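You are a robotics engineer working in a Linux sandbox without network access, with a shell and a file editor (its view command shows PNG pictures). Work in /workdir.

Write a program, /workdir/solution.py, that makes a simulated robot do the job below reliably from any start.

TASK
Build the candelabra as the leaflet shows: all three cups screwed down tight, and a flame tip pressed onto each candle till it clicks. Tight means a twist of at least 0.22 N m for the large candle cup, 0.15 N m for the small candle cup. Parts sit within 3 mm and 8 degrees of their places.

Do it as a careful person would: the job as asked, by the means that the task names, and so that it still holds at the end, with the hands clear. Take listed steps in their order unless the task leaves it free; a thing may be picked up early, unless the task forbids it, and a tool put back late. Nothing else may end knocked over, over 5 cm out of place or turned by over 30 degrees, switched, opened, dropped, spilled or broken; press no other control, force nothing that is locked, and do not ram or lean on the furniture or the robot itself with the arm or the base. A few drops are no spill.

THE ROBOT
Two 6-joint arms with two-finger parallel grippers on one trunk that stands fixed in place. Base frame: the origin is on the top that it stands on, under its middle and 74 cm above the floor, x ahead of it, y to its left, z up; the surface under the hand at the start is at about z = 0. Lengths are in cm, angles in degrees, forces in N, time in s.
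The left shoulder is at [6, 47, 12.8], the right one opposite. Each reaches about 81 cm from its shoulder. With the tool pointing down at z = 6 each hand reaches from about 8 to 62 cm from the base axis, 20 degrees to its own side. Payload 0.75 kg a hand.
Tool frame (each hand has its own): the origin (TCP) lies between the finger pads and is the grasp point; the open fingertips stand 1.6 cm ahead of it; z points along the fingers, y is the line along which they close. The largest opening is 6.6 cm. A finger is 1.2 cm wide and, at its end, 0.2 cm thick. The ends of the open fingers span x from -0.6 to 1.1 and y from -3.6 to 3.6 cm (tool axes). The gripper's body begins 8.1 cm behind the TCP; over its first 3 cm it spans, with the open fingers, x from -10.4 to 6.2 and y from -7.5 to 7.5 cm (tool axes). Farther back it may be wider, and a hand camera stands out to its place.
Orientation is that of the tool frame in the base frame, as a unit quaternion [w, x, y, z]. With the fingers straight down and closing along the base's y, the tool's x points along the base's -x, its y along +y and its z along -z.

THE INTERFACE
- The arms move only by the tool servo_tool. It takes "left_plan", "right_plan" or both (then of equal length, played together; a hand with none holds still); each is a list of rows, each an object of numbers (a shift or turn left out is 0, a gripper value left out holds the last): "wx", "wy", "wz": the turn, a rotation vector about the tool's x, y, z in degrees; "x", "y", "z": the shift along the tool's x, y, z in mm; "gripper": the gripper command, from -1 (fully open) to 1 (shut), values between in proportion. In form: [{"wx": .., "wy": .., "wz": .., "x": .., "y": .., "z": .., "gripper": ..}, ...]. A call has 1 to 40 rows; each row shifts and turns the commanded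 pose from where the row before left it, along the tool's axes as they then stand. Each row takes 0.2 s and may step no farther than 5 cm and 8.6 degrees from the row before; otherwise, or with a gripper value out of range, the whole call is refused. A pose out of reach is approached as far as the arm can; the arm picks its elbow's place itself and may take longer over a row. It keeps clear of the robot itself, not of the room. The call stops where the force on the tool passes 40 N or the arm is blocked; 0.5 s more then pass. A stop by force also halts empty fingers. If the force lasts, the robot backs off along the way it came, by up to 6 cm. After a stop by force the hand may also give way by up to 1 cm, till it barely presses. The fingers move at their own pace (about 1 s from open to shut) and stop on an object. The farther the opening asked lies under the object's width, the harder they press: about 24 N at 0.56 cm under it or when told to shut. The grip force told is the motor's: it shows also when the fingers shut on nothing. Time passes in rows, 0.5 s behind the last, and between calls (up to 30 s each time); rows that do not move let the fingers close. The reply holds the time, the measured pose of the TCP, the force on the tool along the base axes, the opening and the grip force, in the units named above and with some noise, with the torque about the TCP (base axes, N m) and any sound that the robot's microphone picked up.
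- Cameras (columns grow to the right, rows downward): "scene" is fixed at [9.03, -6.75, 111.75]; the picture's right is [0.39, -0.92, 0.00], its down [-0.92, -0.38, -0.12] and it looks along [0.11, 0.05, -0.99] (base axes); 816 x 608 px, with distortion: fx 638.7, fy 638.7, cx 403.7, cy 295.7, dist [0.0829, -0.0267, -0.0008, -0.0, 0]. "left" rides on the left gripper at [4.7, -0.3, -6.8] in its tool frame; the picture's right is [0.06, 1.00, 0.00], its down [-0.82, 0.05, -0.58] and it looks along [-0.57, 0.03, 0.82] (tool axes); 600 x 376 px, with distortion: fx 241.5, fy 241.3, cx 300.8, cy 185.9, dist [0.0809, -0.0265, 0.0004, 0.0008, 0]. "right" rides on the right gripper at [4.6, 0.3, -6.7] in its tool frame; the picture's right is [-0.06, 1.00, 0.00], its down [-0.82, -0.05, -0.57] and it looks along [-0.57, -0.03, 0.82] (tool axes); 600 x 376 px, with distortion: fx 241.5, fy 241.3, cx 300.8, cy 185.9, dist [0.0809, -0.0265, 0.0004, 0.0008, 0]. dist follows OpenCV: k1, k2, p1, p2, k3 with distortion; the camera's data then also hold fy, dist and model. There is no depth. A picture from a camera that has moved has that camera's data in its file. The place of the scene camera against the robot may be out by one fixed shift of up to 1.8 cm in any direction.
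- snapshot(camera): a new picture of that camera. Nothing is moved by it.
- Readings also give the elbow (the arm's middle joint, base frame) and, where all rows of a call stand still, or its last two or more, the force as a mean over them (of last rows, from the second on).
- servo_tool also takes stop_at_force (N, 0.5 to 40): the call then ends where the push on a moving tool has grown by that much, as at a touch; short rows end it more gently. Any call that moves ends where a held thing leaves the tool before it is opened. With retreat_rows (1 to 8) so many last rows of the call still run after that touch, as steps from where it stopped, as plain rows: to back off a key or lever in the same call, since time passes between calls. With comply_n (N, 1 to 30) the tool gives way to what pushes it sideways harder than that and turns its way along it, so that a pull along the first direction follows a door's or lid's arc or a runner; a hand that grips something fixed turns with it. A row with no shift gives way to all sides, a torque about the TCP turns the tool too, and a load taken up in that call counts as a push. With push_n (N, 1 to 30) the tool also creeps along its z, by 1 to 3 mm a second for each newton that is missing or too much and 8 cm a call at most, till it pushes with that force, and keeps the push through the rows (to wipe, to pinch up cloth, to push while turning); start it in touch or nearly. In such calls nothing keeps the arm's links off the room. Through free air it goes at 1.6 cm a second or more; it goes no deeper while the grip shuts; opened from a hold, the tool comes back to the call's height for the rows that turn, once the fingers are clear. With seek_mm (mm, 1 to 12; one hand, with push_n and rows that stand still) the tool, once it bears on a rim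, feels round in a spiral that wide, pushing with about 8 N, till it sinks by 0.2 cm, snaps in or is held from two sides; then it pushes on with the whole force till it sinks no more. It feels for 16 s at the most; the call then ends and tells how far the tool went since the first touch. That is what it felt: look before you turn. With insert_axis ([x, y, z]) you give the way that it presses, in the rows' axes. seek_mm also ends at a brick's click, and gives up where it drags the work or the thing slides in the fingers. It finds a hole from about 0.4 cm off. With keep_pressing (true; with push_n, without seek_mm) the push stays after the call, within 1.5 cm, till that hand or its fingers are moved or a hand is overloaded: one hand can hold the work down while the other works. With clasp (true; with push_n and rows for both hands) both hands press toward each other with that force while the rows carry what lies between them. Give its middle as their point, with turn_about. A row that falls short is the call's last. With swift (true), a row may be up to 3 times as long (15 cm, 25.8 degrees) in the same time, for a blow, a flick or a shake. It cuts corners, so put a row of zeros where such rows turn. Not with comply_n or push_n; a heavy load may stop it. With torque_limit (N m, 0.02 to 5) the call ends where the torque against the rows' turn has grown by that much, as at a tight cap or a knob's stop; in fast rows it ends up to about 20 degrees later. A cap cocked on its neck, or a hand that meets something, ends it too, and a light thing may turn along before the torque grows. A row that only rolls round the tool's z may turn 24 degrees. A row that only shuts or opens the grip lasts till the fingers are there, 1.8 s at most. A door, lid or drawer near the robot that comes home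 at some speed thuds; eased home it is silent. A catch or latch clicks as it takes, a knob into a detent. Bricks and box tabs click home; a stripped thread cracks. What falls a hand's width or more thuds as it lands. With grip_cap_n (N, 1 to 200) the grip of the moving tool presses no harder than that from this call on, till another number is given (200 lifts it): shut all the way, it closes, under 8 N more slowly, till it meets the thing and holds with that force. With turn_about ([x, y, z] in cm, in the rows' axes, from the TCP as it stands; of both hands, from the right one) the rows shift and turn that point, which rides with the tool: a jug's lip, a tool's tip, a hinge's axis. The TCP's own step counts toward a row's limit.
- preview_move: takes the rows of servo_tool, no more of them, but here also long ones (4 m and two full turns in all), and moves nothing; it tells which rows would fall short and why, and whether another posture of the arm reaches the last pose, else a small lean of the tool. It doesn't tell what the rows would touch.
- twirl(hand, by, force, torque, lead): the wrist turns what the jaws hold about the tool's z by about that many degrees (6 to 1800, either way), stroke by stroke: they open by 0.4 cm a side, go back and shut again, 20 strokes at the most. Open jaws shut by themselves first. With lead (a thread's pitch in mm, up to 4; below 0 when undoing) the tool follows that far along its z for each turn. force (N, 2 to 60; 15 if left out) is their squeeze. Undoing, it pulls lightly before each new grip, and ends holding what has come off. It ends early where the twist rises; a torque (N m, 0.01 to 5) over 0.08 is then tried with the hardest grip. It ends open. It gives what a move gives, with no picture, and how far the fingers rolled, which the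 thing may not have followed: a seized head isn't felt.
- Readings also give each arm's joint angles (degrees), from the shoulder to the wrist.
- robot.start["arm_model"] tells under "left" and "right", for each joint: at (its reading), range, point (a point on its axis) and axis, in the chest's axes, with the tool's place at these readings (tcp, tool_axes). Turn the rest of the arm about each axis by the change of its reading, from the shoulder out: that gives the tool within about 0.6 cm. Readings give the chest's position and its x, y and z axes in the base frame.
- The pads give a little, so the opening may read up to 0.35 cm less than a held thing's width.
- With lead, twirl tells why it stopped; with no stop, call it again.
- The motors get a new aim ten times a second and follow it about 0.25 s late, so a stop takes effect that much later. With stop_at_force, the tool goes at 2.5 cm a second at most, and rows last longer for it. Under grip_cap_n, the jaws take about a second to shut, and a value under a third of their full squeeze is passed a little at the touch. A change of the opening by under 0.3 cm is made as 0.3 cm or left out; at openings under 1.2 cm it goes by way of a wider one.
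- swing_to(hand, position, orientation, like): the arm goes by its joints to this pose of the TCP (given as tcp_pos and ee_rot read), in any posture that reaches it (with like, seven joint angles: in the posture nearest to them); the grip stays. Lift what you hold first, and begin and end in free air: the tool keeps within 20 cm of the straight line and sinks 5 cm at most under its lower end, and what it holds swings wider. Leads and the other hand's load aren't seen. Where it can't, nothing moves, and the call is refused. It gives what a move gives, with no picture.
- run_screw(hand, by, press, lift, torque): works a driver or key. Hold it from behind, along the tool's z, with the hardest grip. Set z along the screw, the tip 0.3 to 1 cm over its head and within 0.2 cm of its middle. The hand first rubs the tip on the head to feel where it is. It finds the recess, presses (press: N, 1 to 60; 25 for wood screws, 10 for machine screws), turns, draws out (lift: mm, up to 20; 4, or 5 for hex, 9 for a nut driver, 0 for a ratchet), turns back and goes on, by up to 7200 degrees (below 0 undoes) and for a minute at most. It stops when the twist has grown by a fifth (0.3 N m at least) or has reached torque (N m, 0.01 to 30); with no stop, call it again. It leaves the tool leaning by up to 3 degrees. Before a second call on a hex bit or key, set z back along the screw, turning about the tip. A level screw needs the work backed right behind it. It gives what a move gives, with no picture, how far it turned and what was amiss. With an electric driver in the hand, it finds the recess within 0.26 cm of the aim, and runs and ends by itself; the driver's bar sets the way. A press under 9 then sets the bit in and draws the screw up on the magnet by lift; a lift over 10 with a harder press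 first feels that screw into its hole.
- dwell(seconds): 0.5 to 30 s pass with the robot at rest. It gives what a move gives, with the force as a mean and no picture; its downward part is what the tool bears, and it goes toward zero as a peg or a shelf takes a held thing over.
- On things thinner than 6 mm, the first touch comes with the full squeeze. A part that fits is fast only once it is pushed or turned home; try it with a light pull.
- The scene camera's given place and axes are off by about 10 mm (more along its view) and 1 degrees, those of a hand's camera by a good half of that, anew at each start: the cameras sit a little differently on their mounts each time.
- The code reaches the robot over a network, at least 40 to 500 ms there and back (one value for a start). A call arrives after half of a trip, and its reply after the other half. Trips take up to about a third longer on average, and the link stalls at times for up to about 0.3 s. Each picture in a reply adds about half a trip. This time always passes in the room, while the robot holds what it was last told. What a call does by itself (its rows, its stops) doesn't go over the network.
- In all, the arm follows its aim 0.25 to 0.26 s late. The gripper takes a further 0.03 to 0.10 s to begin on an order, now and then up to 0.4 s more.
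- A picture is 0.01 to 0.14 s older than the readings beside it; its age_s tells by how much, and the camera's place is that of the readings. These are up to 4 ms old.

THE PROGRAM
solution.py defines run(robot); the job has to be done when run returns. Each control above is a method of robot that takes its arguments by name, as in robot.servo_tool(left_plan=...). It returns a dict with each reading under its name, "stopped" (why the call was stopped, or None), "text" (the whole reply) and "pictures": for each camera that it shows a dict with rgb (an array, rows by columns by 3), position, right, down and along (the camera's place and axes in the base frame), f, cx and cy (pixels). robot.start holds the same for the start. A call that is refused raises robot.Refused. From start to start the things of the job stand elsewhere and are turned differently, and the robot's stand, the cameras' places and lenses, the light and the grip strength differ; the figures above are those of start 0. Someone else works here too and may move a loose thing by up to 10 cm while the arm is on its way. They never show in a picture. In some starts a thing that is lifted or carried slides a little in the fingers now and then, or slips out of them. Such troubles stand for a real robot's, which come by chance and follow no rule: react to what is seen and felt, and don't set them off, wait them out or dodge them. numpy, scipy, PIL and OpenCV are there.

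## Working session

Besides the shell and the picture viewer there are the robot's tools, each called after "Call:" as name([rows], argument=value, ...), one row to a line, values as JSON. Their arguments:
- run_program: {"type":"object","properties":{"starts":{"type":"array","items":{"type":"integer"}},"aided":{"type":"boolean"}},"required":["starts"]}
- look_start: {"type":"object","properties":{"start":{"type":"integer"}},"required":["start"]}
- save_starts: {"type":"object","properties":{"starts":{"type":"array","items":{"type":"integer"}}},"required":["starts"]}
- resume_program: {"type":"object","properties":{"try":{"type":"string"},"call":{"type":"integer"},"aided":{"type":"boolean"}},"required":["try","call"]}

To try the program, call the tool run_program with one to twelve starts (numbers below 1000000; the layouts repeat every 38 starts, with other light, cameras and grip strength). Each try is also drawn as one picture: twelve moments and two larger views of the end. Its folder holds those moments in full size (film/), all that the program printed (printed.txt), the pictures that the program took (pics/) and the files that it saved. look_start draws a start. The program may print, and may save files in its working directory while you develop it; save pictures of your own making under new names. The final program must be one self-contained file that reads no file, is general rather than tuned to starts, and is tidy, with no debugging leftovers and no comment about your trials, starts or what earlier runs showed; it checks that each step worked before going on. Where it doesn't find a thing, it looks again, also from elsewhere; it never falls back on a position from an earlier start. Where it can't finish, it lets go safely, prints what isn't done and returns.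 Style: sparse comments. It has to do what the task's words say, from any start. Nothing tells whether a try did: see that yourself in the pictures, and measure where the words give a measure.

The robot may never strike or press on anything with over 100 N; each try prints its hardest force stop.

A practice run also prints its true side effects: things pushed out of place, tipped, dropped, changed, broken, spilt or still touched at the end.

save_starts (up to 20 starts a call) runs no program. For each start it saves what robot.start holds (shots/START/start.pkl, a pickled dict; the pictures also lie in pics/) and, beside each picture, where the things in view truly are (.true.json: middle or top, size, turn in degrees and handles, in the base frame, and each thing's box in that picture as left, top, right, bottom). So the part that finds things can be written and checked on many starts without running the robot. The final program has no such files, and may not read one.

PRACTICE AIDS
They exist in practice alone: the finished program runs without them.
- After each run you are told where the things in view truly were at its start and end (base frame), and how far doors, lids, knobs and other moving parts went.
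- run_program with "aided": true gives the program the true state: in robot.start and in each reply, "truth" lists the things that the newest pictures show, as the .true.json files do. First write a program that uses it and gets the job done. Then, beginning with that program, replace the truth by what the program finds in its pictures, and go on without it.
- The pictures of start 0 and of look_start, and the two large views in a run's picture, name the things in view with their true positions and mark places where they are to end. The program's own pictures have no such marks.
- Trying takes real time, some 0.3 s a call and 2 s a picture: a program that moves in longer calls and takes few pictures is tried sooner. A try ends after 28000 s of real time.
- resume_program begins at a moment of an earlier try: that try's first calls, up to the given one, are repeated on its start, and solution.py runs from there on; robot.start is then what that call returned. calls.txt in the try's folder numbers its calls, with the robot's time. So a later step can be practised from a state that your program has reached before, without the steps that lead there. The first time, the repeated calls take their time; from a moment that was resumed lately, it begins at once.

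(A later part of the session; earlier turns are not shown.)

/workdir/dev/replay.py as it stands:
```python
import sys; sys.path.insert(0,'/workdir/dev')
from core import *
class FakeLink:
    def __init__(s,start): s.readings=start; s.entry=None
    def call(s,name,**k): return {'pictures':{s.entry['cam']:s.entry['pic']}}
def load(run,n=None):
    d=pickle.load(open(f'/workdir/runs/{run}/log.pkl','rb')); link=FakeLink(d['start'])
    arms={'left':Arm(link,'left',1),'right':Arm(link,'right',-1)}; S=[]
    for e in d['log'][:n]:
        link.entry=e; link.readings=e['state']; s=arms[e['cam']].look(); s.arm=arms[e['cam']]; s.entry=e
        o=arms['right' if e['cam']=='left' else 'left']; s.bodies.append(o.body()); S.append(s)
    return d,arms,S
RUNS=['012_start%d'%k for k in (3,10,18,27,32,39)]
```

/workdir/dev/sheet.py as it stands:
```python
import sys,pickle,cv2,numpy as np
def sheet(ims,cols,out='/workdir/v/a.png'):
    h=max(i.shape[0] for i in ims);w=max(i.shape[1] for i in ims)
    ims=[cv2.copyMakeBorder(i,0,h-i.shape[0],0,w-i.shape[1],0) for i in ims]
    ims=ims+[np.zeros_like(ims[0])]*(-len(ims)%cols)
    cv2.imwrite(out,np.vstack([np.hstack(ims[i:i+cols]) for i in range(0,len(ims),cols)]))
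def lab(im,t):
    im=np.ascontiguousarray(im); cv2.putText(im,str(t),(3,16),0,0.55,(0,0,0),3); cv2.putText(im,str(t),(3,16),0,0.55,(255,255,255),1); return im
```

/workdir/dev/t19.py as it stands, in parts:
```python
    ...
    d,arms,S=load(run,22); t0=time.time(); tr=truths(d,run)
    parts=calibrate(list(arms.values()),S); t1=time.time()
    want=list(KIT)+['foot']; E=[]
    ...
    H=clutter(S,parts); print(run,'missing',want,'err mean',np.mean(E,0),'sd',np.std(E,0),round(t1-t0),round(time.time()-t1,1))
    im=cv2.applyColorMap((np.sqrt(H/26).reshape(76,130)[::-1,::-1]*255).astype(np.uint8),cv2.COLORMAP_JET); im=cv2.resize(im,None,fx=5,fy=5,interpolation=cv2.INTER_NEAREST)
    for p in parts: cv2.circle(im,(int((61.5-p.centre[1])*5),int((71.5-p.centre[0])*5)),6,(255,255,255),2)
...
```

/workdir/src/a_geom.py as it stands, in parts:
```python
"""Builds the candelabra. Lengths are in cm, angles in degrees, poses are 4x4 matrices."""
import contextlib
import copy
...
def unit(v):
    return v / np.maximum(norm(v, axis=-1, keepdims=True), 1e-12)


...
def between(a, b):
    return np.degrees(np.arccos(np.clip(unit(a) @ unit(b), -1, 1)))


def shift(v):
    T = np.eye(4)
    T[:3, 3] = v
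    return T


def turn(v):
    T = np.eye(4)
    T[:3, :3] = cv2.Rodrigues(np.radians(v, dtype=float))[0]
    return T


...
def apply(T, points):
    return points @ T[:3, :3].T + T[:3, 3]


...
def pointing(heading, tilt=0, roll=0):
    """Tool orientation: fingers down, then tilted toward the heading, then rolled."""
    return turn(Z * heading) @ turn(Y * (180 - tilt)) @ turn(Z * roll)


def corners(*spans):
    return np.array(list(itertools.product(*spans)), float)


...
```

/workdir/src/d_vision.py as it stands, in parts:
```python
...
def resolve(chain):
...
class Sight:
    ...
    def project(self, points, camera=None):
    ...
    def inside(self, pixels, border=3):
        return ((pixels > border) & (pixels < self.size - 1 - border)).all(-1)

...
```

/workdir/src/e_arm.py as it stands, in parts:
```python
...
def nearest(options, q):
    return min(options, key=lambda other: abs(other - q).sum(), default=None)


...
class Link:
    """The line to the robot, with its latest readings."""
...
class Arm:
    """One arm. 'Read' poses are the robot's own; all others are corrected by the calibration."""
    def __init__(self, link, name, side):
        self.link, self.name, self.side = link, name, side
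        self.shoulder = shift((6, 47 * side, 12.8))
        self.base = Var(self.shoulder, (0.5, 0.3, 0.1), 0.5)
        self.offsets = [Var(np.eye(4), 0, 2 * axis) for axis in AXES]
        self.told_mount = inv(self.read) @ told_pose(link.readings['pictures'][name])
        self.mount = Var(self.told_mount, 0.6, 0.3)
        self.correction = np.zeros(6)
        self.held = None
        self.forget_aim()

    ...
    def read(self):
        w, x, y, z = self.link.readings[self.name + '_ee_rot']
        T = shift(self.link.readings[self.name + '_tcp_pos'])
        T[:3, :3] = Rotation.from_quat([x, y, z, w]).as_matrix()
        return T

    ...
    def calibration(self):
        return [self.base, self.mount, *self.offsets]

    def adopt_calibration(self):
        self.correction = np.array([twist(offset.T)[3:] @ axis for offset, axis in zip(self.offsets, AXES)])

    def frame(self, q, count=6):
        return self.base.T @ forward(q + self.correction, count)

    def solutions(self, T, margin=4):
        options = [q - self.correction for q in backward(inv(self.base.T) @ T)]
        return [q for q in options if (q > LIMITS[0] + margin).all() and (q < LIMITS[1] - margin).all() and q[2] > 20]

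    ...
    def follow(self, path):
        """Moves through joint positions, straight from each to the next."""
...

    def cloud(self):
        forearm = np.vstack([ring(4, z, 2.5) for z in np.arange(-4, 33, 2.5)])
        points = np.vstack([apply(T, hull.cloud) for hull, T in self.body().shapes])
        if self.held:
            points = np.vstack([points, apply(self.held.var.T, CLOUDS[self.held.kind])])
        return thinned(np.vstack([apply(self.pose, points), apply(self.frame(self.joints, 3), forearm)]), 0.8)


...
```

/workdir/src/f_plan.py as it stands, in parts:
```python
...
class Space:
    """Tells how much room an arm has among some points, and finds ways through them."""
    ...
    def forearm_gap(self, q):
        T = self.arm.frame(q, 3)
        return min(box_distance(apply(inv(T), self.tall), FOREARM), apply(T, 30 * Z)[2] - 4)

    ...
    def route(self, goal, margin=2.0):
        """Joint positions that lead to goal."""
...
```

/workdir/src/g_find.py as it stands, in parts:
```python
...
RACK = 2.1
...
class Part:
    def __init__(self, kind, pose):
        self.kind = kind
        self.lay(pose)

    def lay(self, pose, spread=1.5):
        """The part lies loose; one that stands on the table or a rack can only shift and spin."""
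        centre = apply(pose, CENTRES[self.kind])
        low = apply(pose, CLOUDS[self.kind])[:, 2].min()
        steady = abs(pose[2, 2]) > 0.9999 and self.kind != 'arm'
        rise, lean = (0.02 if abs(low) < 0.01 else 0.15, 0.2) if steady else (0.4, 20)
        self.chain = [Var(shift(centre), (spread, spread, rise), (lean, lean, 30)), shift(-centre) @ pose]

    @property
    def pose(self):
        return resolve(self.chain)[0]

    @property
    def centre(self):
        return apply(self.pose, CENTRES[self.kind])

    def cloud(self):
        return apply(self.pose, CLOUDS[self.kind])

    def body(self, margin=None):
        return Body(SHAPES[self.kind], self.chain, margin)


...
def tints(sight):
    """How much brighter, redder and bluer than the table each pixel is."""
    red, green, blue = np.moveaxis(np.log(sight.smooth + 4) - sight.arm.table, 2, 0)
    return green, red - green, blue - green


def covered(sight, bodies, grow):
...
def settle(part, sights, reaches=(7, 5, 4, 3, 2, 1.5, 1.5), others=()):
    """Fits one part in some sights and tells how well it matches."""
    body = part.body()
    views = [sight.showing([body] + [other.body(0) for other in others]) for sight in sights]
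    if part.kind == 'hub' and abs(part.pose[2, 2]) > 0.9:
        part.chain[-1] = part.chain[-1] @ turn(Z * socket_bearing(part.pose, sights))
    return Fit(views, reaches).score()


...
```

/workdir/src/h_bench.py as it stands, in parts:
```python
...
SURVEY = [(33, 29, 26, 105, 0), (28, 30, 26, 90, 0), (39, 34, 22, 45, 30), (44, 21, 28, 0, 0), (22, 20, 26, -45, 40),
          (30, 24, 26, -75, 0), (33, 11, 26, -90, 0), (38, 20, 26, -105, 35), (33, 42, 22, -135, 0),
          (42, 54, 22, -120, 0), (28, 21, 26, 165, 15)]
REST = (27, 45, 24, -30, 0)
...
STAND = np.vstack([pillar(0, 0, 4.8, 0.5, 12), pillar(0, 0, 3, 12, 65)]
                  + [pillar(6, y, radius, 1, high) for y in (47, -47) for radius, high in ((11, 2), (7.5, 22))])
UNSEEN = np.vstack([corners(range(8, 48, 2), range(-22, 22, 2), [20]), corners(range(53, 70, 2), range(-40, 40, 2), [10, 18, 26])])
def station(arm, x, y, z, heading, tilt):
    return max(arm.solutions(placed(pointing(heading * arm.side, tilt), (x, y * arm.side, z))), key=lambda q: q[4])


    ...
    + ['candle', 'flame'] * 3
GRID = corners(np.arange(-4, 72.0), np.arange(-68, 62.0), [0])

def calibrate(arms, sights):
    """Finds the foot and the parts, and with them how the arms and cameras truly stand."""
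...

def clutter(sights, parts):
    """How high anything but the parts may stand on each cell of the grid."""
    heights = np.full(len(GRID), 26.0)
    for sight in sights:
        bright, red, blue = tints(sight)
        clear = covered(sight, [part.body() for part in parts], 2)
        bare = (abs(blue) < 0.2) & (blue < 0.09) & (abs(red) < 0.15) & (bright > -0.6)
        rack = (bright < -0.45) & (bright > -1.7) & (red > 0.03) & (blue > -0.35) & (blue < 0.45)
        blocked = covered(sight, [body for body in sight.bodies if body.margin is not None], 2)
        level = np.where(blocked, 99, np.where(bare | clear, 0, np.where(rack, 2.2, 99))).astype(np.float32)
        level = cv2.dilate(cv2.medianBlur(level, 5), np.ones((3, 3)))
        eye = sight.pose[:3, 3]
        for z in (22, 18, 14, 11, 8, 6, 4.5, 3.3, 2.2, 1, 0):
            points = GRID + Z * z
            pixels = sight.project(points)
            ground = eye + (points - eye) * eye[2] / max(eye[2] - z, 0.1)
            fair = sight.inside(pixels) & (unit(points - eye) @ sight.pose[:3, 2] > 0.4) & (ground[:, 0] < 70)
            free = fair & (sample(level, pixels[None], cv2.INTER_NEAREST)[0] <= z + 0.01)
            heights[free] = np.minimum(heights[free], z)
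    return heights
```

View /workdir/v/a.png

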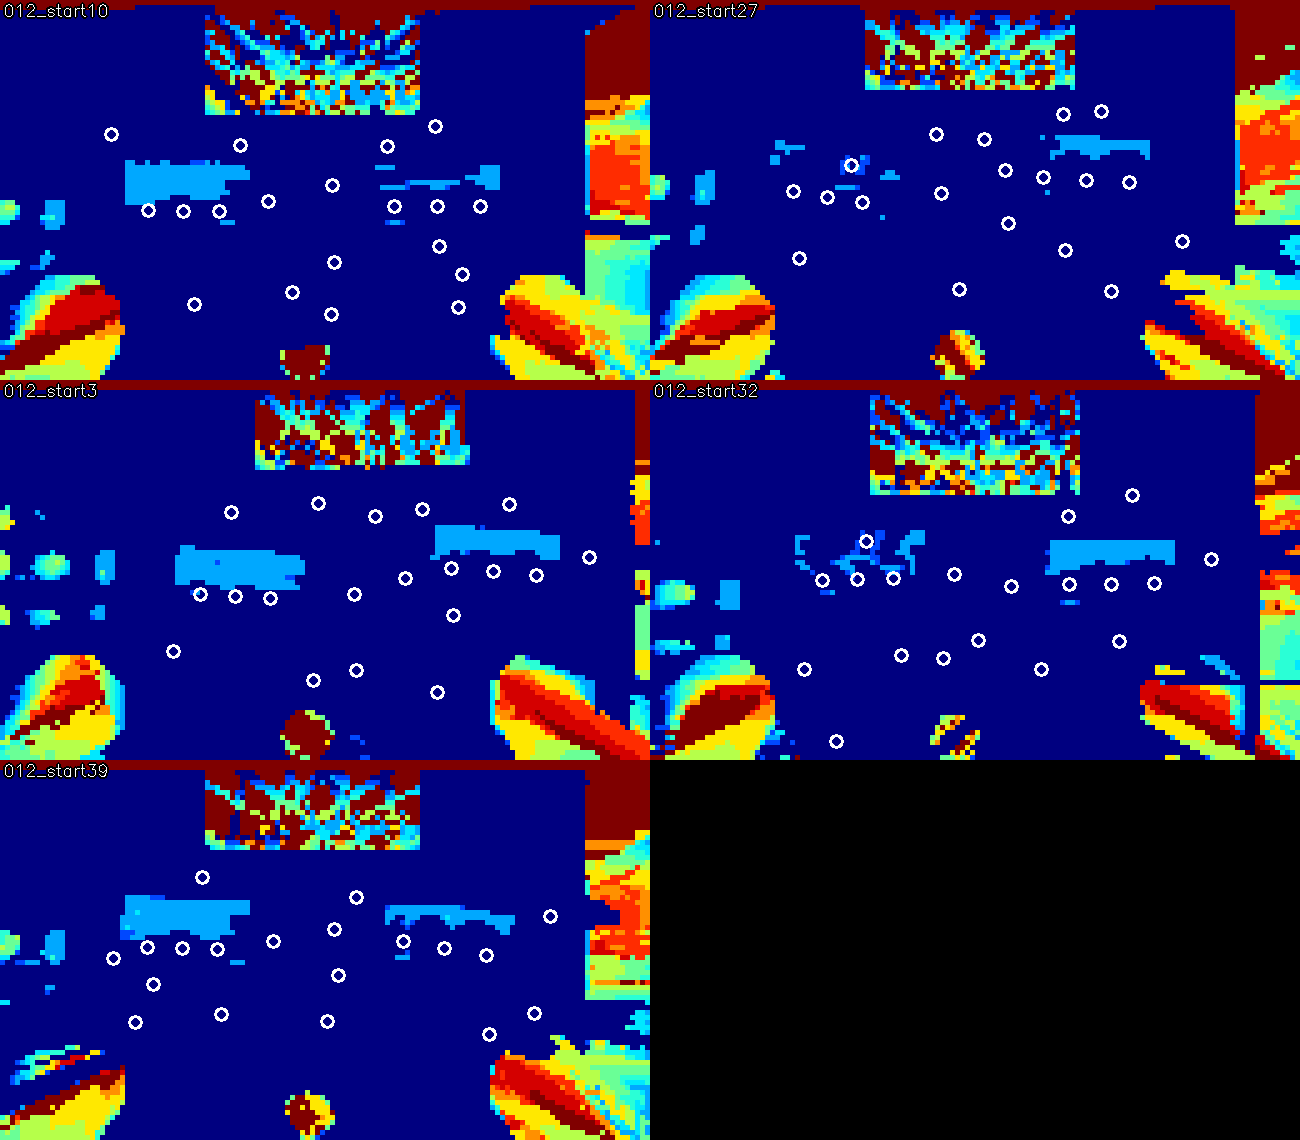

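```bash
cd /workdir; python - <<'EOF'
p='/workdir/src/h_bench.py'; s=open(p).read()
a=s.index('def clutter')
s=s[:a]+'''def clutter(sights, parts):
    """How high anything but the parts may stand on each cell of the grid."""
    votes = np.zeros((2, 2, len(GRID)))
    for sight in sights:
        bright, red, blue = tints(sight)
        bare = (blue > -0.2) & (blue < 0.09) & (abs(red) < 0.15) & (bright > -0.6)
        rack = (bright < -0.3) & (bright > -1.8) & (red > 0) & (blue > -0.3) & (blue < 0.45)
        blocked = covered(sight, [body for body in sight.bodies if body.margin is not None] + [p.body() for p in parts], 2)
        for tally, mask, height in zip(votes, (bare, rack), (0, RACK)):
            rays = GRID + Z * height - sight.pose[:3, 3]
            pixels = sight.project(GRID + Z * height)
            seen = np.flatnonzero(sight.inside(pixels) & (unit(rays) @ sight.pose[:3, 2] > 0.4) & (unit(rays)[:, 2] < -0.4))
            column, row = pixels[seen].round().astype(int).T
            tally[0, seen] += mask[row, column] & ~blocked[row, column]
            tally[1, seen] += ~blocked[row, column]
    (bare, looks), (rack, rack_looks) = votes.reshape(2, 2, *GRID_SHAPE)
    rack = ndimage.binary_opening(rack > 0.6 * rack_looks, np.ones((2, 2)))
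    rack = ndimage.binary_closing(rack, np.ones((7, 7)))
    beneath = (cKDTree(np.vstack([p.cloud()[:, :2] for p in parts])).query(GRID[:, :2])[0] < 2).reshape(GRID_SHAPE)
    unknown = (bare <= 0.3 * looks) & ~rack & ~beneath
    bulk = ndimage.binary_closing(ndimage.binary_opening(unknown, np.ones((3, 3))), np.ones((3, 3)))
    tent = np.minimum(2.5 * ndimage.distance_transform_edt(bulk), 25)
    return np.maximum(tent, RACK * (rack | unknown)).ravel()
'''
s=s.replace("GRID = corners(np.arange(-4, 72.0), np.arange(-68, 62.0), [0])","GRID_SHAPE = 80, 134\nGRID = corners(*map(range, GRID_SHAPE), [0]) - [6, 70, 0]")
open(p,'w').write(s)
p='/workdir/src/g_find.py'; s=open(p).read()
s=s.replace('''    body = part.body()
    views''','''    if not sights:
        return 0
    body = part.body()
    views''')
open(p,'w').write(s)
p='/workdir/dev/t19.py'; s=open(p).read()
s=s.replace("reshape(76,130)","reshape(GRID_SHAPE)").replace("61.5-","63.5-").replace("71.5-","73.5-")
s=s.replace("    parts=calibrate(list(arms.values()),S); t1=time.time()","    parts=calibrate(list(arms.values()),S); t1=time.time()")
open(p,'w').write(s)
EOF
cd dev; (python t19.py 012_start3 012_start10 012_start18 > /tmp/a.txt 2>&1 &  python t19.py 012_start27 012_start32 012_start39 > /tmp/b.txt 2>&1; wait); cat /tmp/a.txt /tmp/b.txt; python -c "
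from sheet import *; import glob
sheet([cv2.imread(f) for f in sorted(glob.glob('/tmp/h_012*.png'))],2)"
```

```text
012_start3 missing [] err mean [-0.61 -0.14  0.04] sd [0.1  0.08 0.05] 39 0.3
012_start10 missing [] err mean [-0.03 -0.08  0.05] sd [0.08 0.08 0.06] 44 0.3
012_start18 missing [] err mean [0.08 0.13 0.02] sd [0.07 0.07 0.03] 38 0.3
012_start27 missing [] err mean [-0.79 -0.2   0.02] sd [0.2  0.13 0.03] 45 0.3
012_start32 missing [] err mean [-0.36 -0.18  0.04] sd [0.23 0.08 0.05] 36 0.3
012_start39 missing [] err mean [-0.24  0.02  0.03] sd [0.08 0.07 0.03] 40 0.3
```

View /workdir/v/a.png

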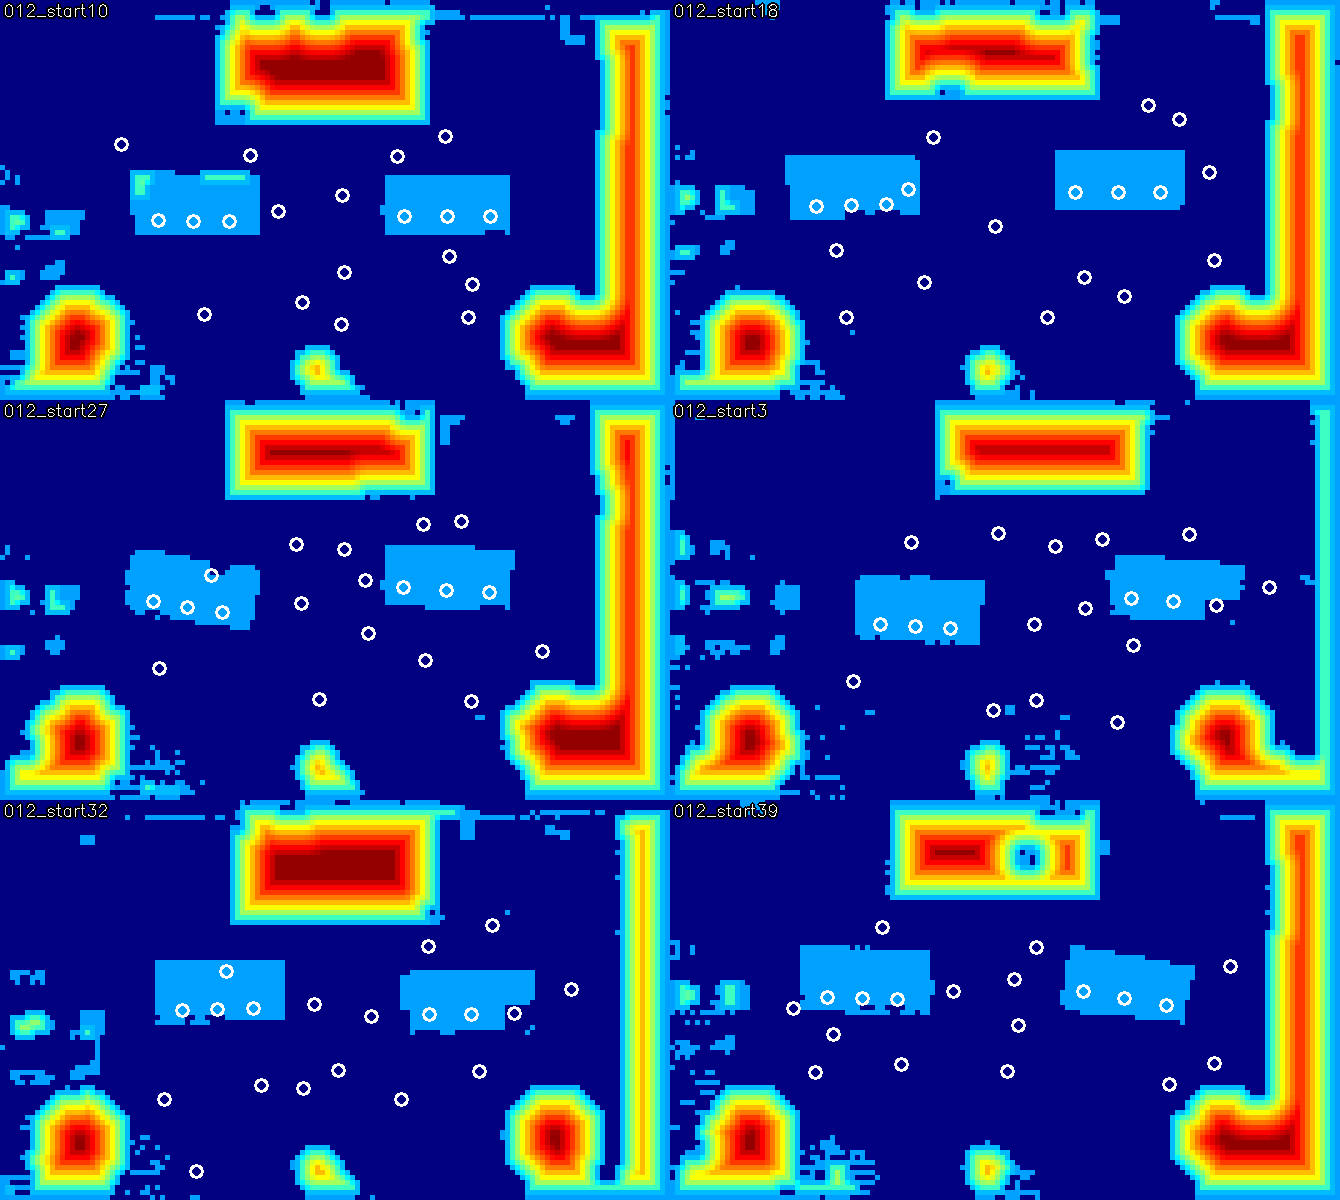

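```bash
cd /workdir; python - <<'EOF'
p='/workdir/src/h_bench.py'; s=open(p).read()
s=s.replace("    tent = np.minimum(2.5 * ndimage.distance_transform_edt(bulk), 25)\n    return np.maximum(tent, RACK * (rack | unknown)).ravel()",
"    slope = np.where((GRID[:, 0] > 46) & (abs(GRID[:, 1]) < 45), 2.5, 0.8)\n    return np.maximum(slope * ndimage.distance_transform_edt(bulk).ravel(), RACK * (rack | unknown).ravel())")
s+='''

class Bench:
    """The two arms among the parts."""

    def __init__(self, robot):
        self.link = Link(robot)
        self.arms = [Arm(self.link, 'left', 1), Arm(self.link, 'right', -1)]
        self.parts, self.fixed = [], np.vstack([STAND, UNSEEN])

    def other(self, arm):
        return self.arms[arm is self.arms[0]]

    def obstacles(self, *skip):
        held = [arm.held for arm in self.arms]
        return np.vstack([self.fixed] + [part.cloud() for part in self.parts if part not in skip and part not in held])

    def go(self, arm, q):
        points = np.vstack([self.obstacles(), self.other(arm).cloud()])
        arm.follow(Space(arm, points, load=arm.load()).route(q))

    def rest(self, arm):
        q = station(arm, *REST)
        if abs(arm.joints - q).max() > 5:
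            self.go(arm, q)

    def look(self, arm):
        sight = arm.look()
        sight.bodies.append(self.other(arm).body())
        return sight

    def tour(self):
        sights = []
        self.rest(self.arms[1])
        for arm in self.arms:
            for view in SURVEY:
                self.go(arm, station(arm, *view))
                sights.append(self.look(arm))
            self.rest(arm)
        return sights

    def survey(self):
        for arm in self.arms:
            arm.follow([arm.joints - [0, 9, 0, 0, 0, 0]])
        sights = self.tour()
        self.parts = calibrate(self.arms, sights)
        self.heights = clutter(sights, self.parts)
        self.fixed = np.vstack([STAND, (GRID + Z * self.heights[:, None])[self.heights > 0]])
'''
open(p,'w').write(s)
p='/workdir/src/e_arm.py'; s=open(p).read()
s=s.replace('''            points = np.vstack([points, apply(self.held.var.T, CLOUDS[self.held.kind])])''','''            points = np.vstack([points, self.load()])''')
s=s.replace('''    def cloud(self):''','''    def load(self):
        return apply(self.hold, CLOUDS[self.held.kind]) if self.held else None

    def cloud(self):''')
s=s.replace("        self.held = None\n","        self.held, self.hold, self.table = None, None, None\n")
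open(p,'w').write(s)
EOF
cat > src/i_grasp.py <<'EOF'
# ---------------------------------------------------------------- choosing how to hold a part

# Per kind: the point between the pads, the width there, and the best tilt of the fingers from its axis.
GRIPS = {'foot': (17 * Z, 0.78, 30), 'vase': (2.5 * Z, 3.76, 45), 'bead': (1.0 * Z, 3.2, 30), 'hub': (1.6 * Z, 5.4, 30),
         'upper column': (3.3 * Z, 2.1, 30), 'large pan': (0.78 * Z, 5.8, 20), 'small pan': (0.78 * Z, 4.6, 20),
         'large cup': (2.3 * Z, 3.3, 0), 'small cup': (2.3 * Z, 2.7, 0), 'arm': (STUD * X + 4.69 * Z, 1.8, 55),
         'candle': (4.8 * Z, 2.0, 30), 'flame': (1.1 * Z, 1.5, 20)}
TILTS = (0, 15, 25, 35, 45, 55, 65, 80)
SPINS = [turn(Z * angle) for angle in range(0, 360, 15)]
STANDOFF = 6


def grasp(kind, heading, tilt, roll):
    """The tool's pose in the part's frame."""
    pad = np.array([0.3 * (tilt > 0), 0, min(0.9, GRIPS[kind][0][2] - 0.1)])
    return shift(GRIPS[kind][0]) @ pointing(heading, tilt, roll) @ shift(-pad)


def gape(kind, extra=2.2):
    return min(WIDEST, GRIPS[kind][1] + extra)


class Seat:
    """Where a part may go: poses that are all equally good, and from how high it has to come down to them."""

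    def __init__(self, poses, lead=0.0, fall=0.0, tilts=TILTS):
        self.poses, self.lead, self.fall, self.tilts = poses, lead, fall, tilts


class Plan:
    def __init__(self, cost, arm, grip, pick, pose, put, fall):
        self.cost, self.arm, self.grip, self.pick, self.pose, self.put, self.fall = cost, arm, grip, pick, pose, put, fall


class Chooser:
    """Finds the best way for one arm to take a part and bring it to a seat."""

    def __init__(self, arm, kind, points):
        self.arm, self.kind, self.memory = arm, kind, {}
        self.open = Space(arm, points, gape(kind))
        self.narrow = Space(arm, points, gape(kind, 1.0))
        self.itself = Space(arm, CLOUDS[kind] + 50 * Z, gape(kind))

    def recall(self, method, T, *more):
        key = (method.__name__, *more, *T.round(2).ravel())
        if key not in self.memory:
            self.memory[key] = method(T, *more)
        return self.memory[key]

    def posture(self, T, rise):
        """The strain and the joints for a tool pose, with room to draw back and to rise."""
        options = []
        for q in self.arm.solutions(T) if T[2, 2] < 0.1 else []:
            near = [nearest(self.arm.solutions(P), q) for P in (T @ shift(-STANDOFF * Z), shift(rise * Z) @ T)]
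            if all(p is not None and p[4] * q[4] > 0 and abs(p - q).max() < 45 for p in near):
                options.append((max(map(strain, near + [q])) + 1.5 * (q[4] < 0) + (q[3] / 100) ** 2, q))
        return min(options, key=first, default=(np.inf, None))

    def crowding(self, space, poses, q):
        gaps = np.array([space.gaps(T) for T in poses]).min(0)
        spare = min(gaps[0] - 0.12, gaps[1] - 0.6, space.forearm_gap(q) - 1.5)
        return np.inf if spare < 0 else 0.4 / (gaps[0] + 0.3) + 1.5 / (gaps[1] + 0.3)

    def fits(self, grip):
        return all(min(self.itself.gaps(shift(50 * Z) @ grip @ shift(-d * Z))) > 0.15 for d in (0, 1.5, 3))

    def taking(self, T):
        poses = [T @ shift(-d * Z) for d in (0, 2, 4, STANDOFF)] + [shift(4 * Z) @ T]
        return self.crowding(self.open, poses, self.recall(self.posture, T, 4)[1])

    def putting(self, T, rise, most):
        """The crowding on the way down, and how far the part has to be left to slide by itself."""
        q = self.recall(self.posture, T, rise)[1]
        for fall in np.arange(0, most + 0.1, 1.0):
            low = shift(fall * Z) @ T
            poses = [low @ shift(-d * Z) for d in (0, 2, 4)] + [shift(h * Z) @ T for h in np.arange(rise, fall, -2.0)]
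            cost = self.crowding(self.narrow, poses, q)
            if cost < np.inf:
                return cost + 0.6 * fall, fall
        return np.inf, 0

    def best(self, pose, seat, limit=25.0, grips=None):
        """The best plan from where the part lies; with grips given, it is in the hand already."""
        rise, pairs = seat.lead + 2.5, []
        for tilt, grip in grips or [(tilt, grasp(self.kind, heading, tilt, roll)) for tilt in seat.tilts
                                    for heading in range(0, 360, 15) for roll in (0, 180)]:
            cost = 0 if grips else 0.6 * self.recall(self.posture, pose @ grip, 4)[0] + ((tilt - GRIPS[self.kind][2]) / 25) ** 2
            if cost < limit:
                pairs += [(cost + self.recall(self.posture, goal @ grip, rise)[0], grip, goal) for goal in seat.poses]
        plan = None
        for cost, grip, goal in sorted(pairs, key=first):
            if cost + 0.5 > limit:
                break
            if not grips:
                cost += self.recall(self.taking, pose @ grip) if self.recall(self.fits, grip) else np.inf
            if cost < limit:
                extra, fall = self.recall(self.putting, goal @ grip, rise, seat.fall)
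                if cost + extra < limit:
                    limit = cost + extra
                    plan = Plan(limit, self.arm, grip, self.recall(self.posture, pose @ grip, 4)[1], goal,
                                self.recall(self.posture, goal @ grip, rise)[1], fall)
        return plan
EOF
cd dev; cat > t21.py <<'EOF'
from replay import *
def cached(run):
    f=f'/tmp/cal_{run}.pkl'
    if not os.path.exists(f):
        d,arms,S=load(run,22); parts=calibrate(list(arms.values()),S); H=clutter(S,parts)
        pickle.dump(([(p.kind,p.pose) for p in parts],H,[[v.T for v in a.calibration()] for a in arms.values()]),open(f,'wb'))
    P,H,C=pickle.load(open(f,'rb')); d=pickle.load(open(f'/workdir/runs/{run}/log.pkl','rb'))
    class R: start=d['start']
    b=Bench(R); b.parts=[Part(*p) for p in P]; b.heights=H; b.fixed=np.vstack([STAND,(GRID+Z*H[:,None])[H>0]])
    for a,c in zip(b.arms,C):
        for v,T in zip(a.calibration(),c): v.T=T; v.spread=np.zeros(6)
        a.adopt_calibration()
    return b
def desc(p):
    if p is None: return '-'
    T=p.pose@p.grip
    return f"{p.arm.name[0]} c{p.cost:.1f} t{between(-p.grip[:3,2],Z):.0f} r{int(p.grip[2,0]>0.01)} f{p.fall:.0f}"
if __name__=='__main__':
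  for run in sys.argv[1:] or RUNS:
    b=cached(run); foot=b.parts[0]; F=shift((22,-8,0)); t0=time.time(); print(run)
    def seat(T,*a,**k): return Seat([T@s for s in SPINS],*a,**k)
    steps=[('foot',seat(F)),('vase',seat(F@shift(3*Z),16.7,5)),('bead',seat(F@shift(7.8*Z),11.9,5)),('hub',Seat([F@shift(9.8*Z)@turn(Z*a) for a in(-15,0,15,165,180,195)],9.9,4)),
      ('upper column',seat(F@shift(12.55*Z),7.15)),('large pan',seat(F@shift(18.15*Z),1.55)),('large cup',seat(F@shift(18.7*Z),1,tilts=(0,)))]
    A=[F@turn(Z*a)@shift((SOCKET,0,10.5)) for a in (0,180)]
    steps+=[('arm',Seat(A,2)),('arm',Seat(A,2))]
    for kind,z,lead,k in (('small pan',5.18,1.45,{}),('small cup',5.6,1,dict(tilts=(0,))),('candle',7.1,1.9,{}),('flame',13.2,.6,{})):
        steps+=[(kind,seat(T@shift((STUD,0,z)),lead,**k)) for T in A]
        if kind in('candle','flame'): steps.append((kind,seat(F@shift(Z*(18.53+z-5.6)),lead)))
    done=[]
    for kind,st in steps:
        part=[p for p in b.parts if p.kind==kind and p not in done][0]; t0=time.time()
        pl=[Chooser(a,kind,b.obstacles(part)).best(part.pose,st) for a in b.arms]
        print('  ',kind,part.centre.round(0),[desc(p) for p in pl],round(time.time()-t0,1))
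        pl=[p for p in pl if p]; T=min(pl,key=lambda p:p.cost).pose if pl else st.poses[0]
        if kind=='hub': T=F@shift(9.8*Z)
        if kind=='arm': st2=steps[8][1]; st2.poses=[a for a in A if a is not T]
        part.lay(T); done.append(part)
EOF
(python t21.py 012_start3 > /tmp/a.txt 2>&1 &  python t21.py 012_start39 > /tmp/b.txt 2>&1; wait); cat /tmp/a.txt /tmp/b.txt
```

```text
012_start3
   foot [29. -9. 10.] ['l c0.3 t35 r0 f0', 'r c0.3 t25 r0 f0'] 0.8
   vase [47. -2.  2.] ['l c3.4 t55 r0 f0', 'r c3.4 t55 r0 f0'] 18.3
   bead [ 44. -14.   1.] ['-', 'r c5.0 t25 r0 f3'] 9.8
   hub [ 13. -10.   1.] ['-', 'r c2.4 t35 r0 f0'] 6.7
   upper column [ 46. -23.   3.] ['-', 'r c1.3 t25 r0 f0'] 1.9
   large pan [ 33. -37.   2.] ['-', 'r c1.6 t15 r1 f0'] 1.7
   large cup [11. -1.  2.] ['-', 'r c2.3 t0 r0 f0'] 0.4
   arm [45. 15.  1.] ['-', '-'] 1.5
   arm [17. 27.  0.] ['-', '-'] 0.7
   small pan [ 34. -29.   3.] ['-', 'r c1.7 t15 r0 f0'] 2.4
   small pan [ 32. -46.   3.] ['-', 'r c1.6 t15 r0 f0'] 1.9
   small cup [ 47. -40.   2.] ['-', 'r c1.4 t0 r0 f0'] 0.3
   small cup [  9. -26.   2.] ['-', 'r c1.3 t0 r0 f0'] 0.5
   candle [ 24. -29.   3.] ['-', 'r c1.1 t25 r0 f0'] 2.3
   candle [ 32. -20.   3.] ['-', 'r c1.1 t35 r1 f0'] 3.7
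   candle [ 36. -56.   3.] ['-', 'r c1.0 t25 r1 f0'] 1.5
   flame [28. 14.  4.] ['l c3.3 t45 r0 f0', '-'] 2.4
   flame [28.  7.  4.] ['l c2.5 t35 r0 f0', '-'] 4.0
   flame [29. 21.  4.] ['l c2.7 t35 r0 f0', '-'] 1.2
012_start39
   foot [21. 17. 10.] ['l c0.3 t25 r0 f0', 'r c0.9 t45 r0 f0'] 0.8
   vase [35.  7.  2.] ['l c3.6 t55 r0 f0', 'r c3.4 t55 r0 f0'] 17.3
   bead [38. -5.  1.] ['l c5.3 t25 r0 f3', 'r c5.3 t25 r0 f3'] 11.1
   hub [27. 31.  1.] ['l c1.9 t35 r0 f0', '-'] 1.5
   upper column [28. -6.  3.] ['l c2.0 t35 r0 f0', 'r c2.1 t35 r0 f0'] 4.6
   large pan [ 34. -27.   2.] ['-', 'r c1.6 t25 r1 f0'] 2.0
   large cup [19. 34.  2.] ['-', '-'] 0.0
   arm [32. 39.  1.] ['-', '-'] 0.5
   arm [48. 21.  1.] ['-', '-'] 0.2
   small pan [ 35. -19.   3.] ['-', 'r c1.8 t15 r0 f0'] 3.2
   small pan [ 32. -36.   3.] ['-', 'r c1.6 t15 r0 f0'] 2.1
   small cup [ 40. -49.   2.] ['-', 'r c1.3 t0 r0 f0'] 0.3
   small cup [ 17. -36.   2.] ['-', 'r c1.7 t0 r0 f0'] 0.4
   candle [ 44. -10.   3.] ['l c1.5 t45 r1 f0', 'r c1.2 t35 r1 f0'] 2.0
   candle [19. -4.  3.] ['l c2.3 t45 r1 f0', 'r c3.1 t35 r1 f0'] 5.8
   candle [ 21. -45.   3.] ['-', 'r c1.2 t35 r1 f0'] 1.9
   flame [34. 32.  4.] ['l c3.2 t45 r0 f0', '-'] 0.9
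   flame [34. 25.  4.] ['l c2.5 t35 r1 f0', '-'] 1.1
   flame [34. 18.  4.] ['l c2.6 t35 r0 f0', '-'] 1.4
```

```bash
cd /workdir; python - <<'EOF'
p='/workdir/src/i_grasp.py'; s=open(p).read()
a=s.index('# Per kind'); b=s.index('TILTS =')
s=s[:a]+'''# Per kind: the point between the pads, the width there, how far the fingertips pass it, and their best tilt from its axis.
Grip = collections.namedtuple('Grip', 'point width depth tilt')
GRIPS = {'foot': Grip(17 * Z, 0.78, 0.9, 30), 'vase': Grip(2.5 * Z, 3.76, 0.7, 45), 'bead': Grip(1.05 * Z, 3.2, 0.5, 30),
         'hub': Grip(1.6 * Z, 5.4, 0.7, 30), 'upper column': Grip(3.3 * Z, 2.1, 0.7, 30),
         'large pan': Grip(0.78 * Z, 5.8, 0.4, 20), 'small pan': Grip(0.78 * Z, 4.6, 0.4, 20),
         'large cup': Grip(2.4 * Z, 3.3, 0.8, 0), 'small cup': Grip(2.4 * Z, 2.7, 0.8, 0),
         'arm': Grip(STUD * X + 4.69 * Z, 1.8, 0.4, 60), 'candle': Grip(4.8 * Z, 2.0, 0.7, 30),
         'flame': Grip(1.1 * Z, 1.5, 0.6, 20)}
'''+s[b:]
s=s.replace("pad = np.array([0.3 * (tilt > 0), 0, min(0.9, GRIPS[kind][0][2] - 0.1)])","pad = np.array([0.3 * (tilt > 0), 0, 1.6 - GRIPS[kind].depth])")
s=s.replace("GRIPS[kind][0]","GRIPS[kind].point").replace("GRIPS[kind][1]","GRIPS[kind].width").replace("GRIPS[self.kind][2]","GRIPS[self.kind].tilt")
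a=s.index('        gaps = np.array([space.gaps(T)'); b=s.index('    def fits')
s=s[:a]+'''        least = np.full(2, 9.0)
        for T in poses:
            least = np.minimum(least, space.gaps(T))
            if least[0] < 0.12 or least[1] < 0.6:
                return np.inf
        return np.inf if space.forearm_gap(q) < 1.5 else 0.4 / (least[0] + 0.3) + 1.5 / (least[1] + 0.3)

'''+s[b:]
s=s.replace("np.arange(rise, fall, -2.0)]","np.arange(fall + 2, rise, 2.5)]")
open(p,'w').write(s)
p='/workdir/src/a_geom.py'; s=open(p).read()
s=s.replace('import contextlib','import collections\nimport contextlib'); open(p,'w').write(s)
p='/workdir/src/g_find.py'; s=open(p).read()
s=s.replace('''    @property
    def pose(self):
        return resolve(self.chain)[0]

    @property
    def centre''','''    def ground(self):
        """Sets a part that is nearly on the table right down on it."""
        low = self.cloud()[:, 2].min()
        self.lay(shift(-low * Z * (low < 0.6)) @ self.pose)

    @property
    def pose(self):
        return resolve(self.chain)[0]

    @property
    def centre''')
open(p,'w').write(s)
p='/workdir/dev/t21.py'; s=open(p).read()
s=s.replace("; b.heights=H;","; [p.ground() for p in b.parts]; b.heights=H;")
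s=s.replace("print('  ',kind,","(kind=='arm' and print(part.pose[2],apply(part.pose,GRIPS['arm'].point)));print('  ',kind,").replace("for kind,st in steps:","for kind,st in steps[:9]:")
open(p,'w').write(s)
EOF
cd dev; (python t21.py 012_start3 012_start10 012_start27 > /tmp/a.txt 2>&1 &  python t21.py 012_start39 012_start18 012_start32 > /tmp/b.txt 2>&1; wait); cat /tmp/a.txt /tmp/b.txt | grep -v -e pan -e upper -e foot
```

```text
012_start3
   vase [47. -2.  2.] ['l c3.4 t55 r0 f0', 'r c3.4 t55 r0 f0'] 2.9
   bead [ 44. -14.   1.] ['l c3.5 t45 r0 f0', 'r c3.3 t35 r0 f1'] 2.7
   hub [ 13. -10.   1.] ['-', 'r c2.4 t35 r0 f0'] 2.2
   large cup [11. -1.  2.] ['-', 'r c2.3 t0 r0 f0'] 0.2
[ 0.08  1.   -0.02  0.48] [44.22 12.    0.91]
   arm [45. 15.  1.] ['l c2.8 t65 r0 f0', '-'] 0.6
[ 0.1   1.   -0.    0.45] [19.9  25.19  1.05]
   arm [17. 27.  1.] ['-', 'r c3.9 t45 r1 f0'] 0.2
012_start10
   vase [31.  8.  2.] ['l c3.8 t55 r0 f0', 'r c3.3 t55 r0 f0'] 4.2
   bead [ 17. -31.   1.] ['-', 'r c3.3 t45 r0 f0'] 2.9
   hub [11. 23.  1.] ['l c1.9 t35 r0 f0', 'r c2.4 t45 r0 f0'] 1.2
   large cup [ 9. -5.  2.] ['-', '-'] 0.1
[-0.48  0.    0.88  0.28] [46.12 41.99  1.32]
   arm [45. 39.  2.] ['l c6.8 t15 r0 f0', '-'] 0.7
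[ 0.09  1.   -0.03  0.51] [40.47 10.87  0.94]
   arm [42. 13.  1.] ['l c2.9 t65 r1 f0', '-'] 0.4
012_start27
   vase [44. -5.  2.] ['l c3.9 t55 r0 f0', 'r c3.6 t55 r0 f0'] 3.3
   bead [ 27. -10.   1.] ['-', '-'] 1.6
   hub [45.  4.  1.] ['l c1.8 t35 r0 f0', 'r c1.9 t35 r0 f0'] 1.4
   large cup [20. 32.  2.] ['-', '-'] 0.0
[ 0.09  1.   -0.01  0.47] [14.27  2.71  0.97]
   arm [14. -0.  1.] ['l c3.1 t55 r0 f0', 'r c4.6 t80 r0 f0'] 0.7
[-0.09  0.04  1.    0.05] [35.73 22.42  4.17]
   arm [38. 21.  3.] ['l c2.4 t45 r0 f0', '-'] 0.5
012_start39
   vase [35.  7.  2.] ['l c3.6 t55 r0 f0', 'r c3.4 t55 r0 f0'] 3.2
   bead [38. -5.  1.] ['l c3.1 t35 r0 f1', 'r c3.7 t35 r0 f1'] 3.0
   hub [27. 31.  1.] ['l c1.9 t35 r0 f0', '-'] 0.8
   large cup [19. 34.  2.] ['-', '-'] 0.0
[0.07 1.   0.   0.45] [28.88 37.28  0.9 ]
   arm [32. 39.  1.] ['l c2.9 t65 r1 f0', '-'] 0.3
[ 0.08  1.   -0.01  0.46] [46.65 18.08  0.92]
   arm [48. 21.  1.] ['-', '-'] 0.2
012_start18
   vase [46. 11.  2.] ['l c3.5 t55 r0 f0', 'r c3.3 t55 r0 f0'] 2.2
   bead [ 10. -12.   1.] ['l c4.0 t35 r0 f1', 'r c3.4 t45 r0 f0'] 3.8
   hub [23. 30.  1.] ['l c1.8 t35 r0 f0', '-'] 1.0
   large cup [17. 13.  2.] ['-', '-'] 0.0
[0.09 1.   0.01 0.43] [10.72 25.14  1.05]
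   arm [10. 28.  1.] ['l c2.2 t55 r1 f0', '-'] 0.4
[0.03 0.95 0.3  1.58] [33.74 18.39  3.14]
   arm [36. 16.  3.] ['-', '-'] 0.2
012_start32
   vase [19. -4.  2.] ['l c5.6 t45 r0 f3', 'r c6.8 t35 r0 f4'] 2.9
   bead [16.  3.  1.] ['l c3.3 t35 r0 f1', 'r c4.7 t25 r0 f2'] 4.2
   hub [-1. 24.  1.] ['l c1.8 t35 r0 f0', '-'] 0.9
   large cup [16. 11.  2.] ['-', '-'] 0.0
[ 0.11  0.99 -0.01  0.47] [15.76 28.22  1.09]
   arm [14. 31.  1.] ['l c2.1 t65 r0 f0', '-'] 0.4
[-0.08  0.2   0.98  0.11] [36.68 19.8   4.2 ]
   arm [39. 18.  3.] ['l c3.0 t45 r0 f0', '-'] 0.7
```

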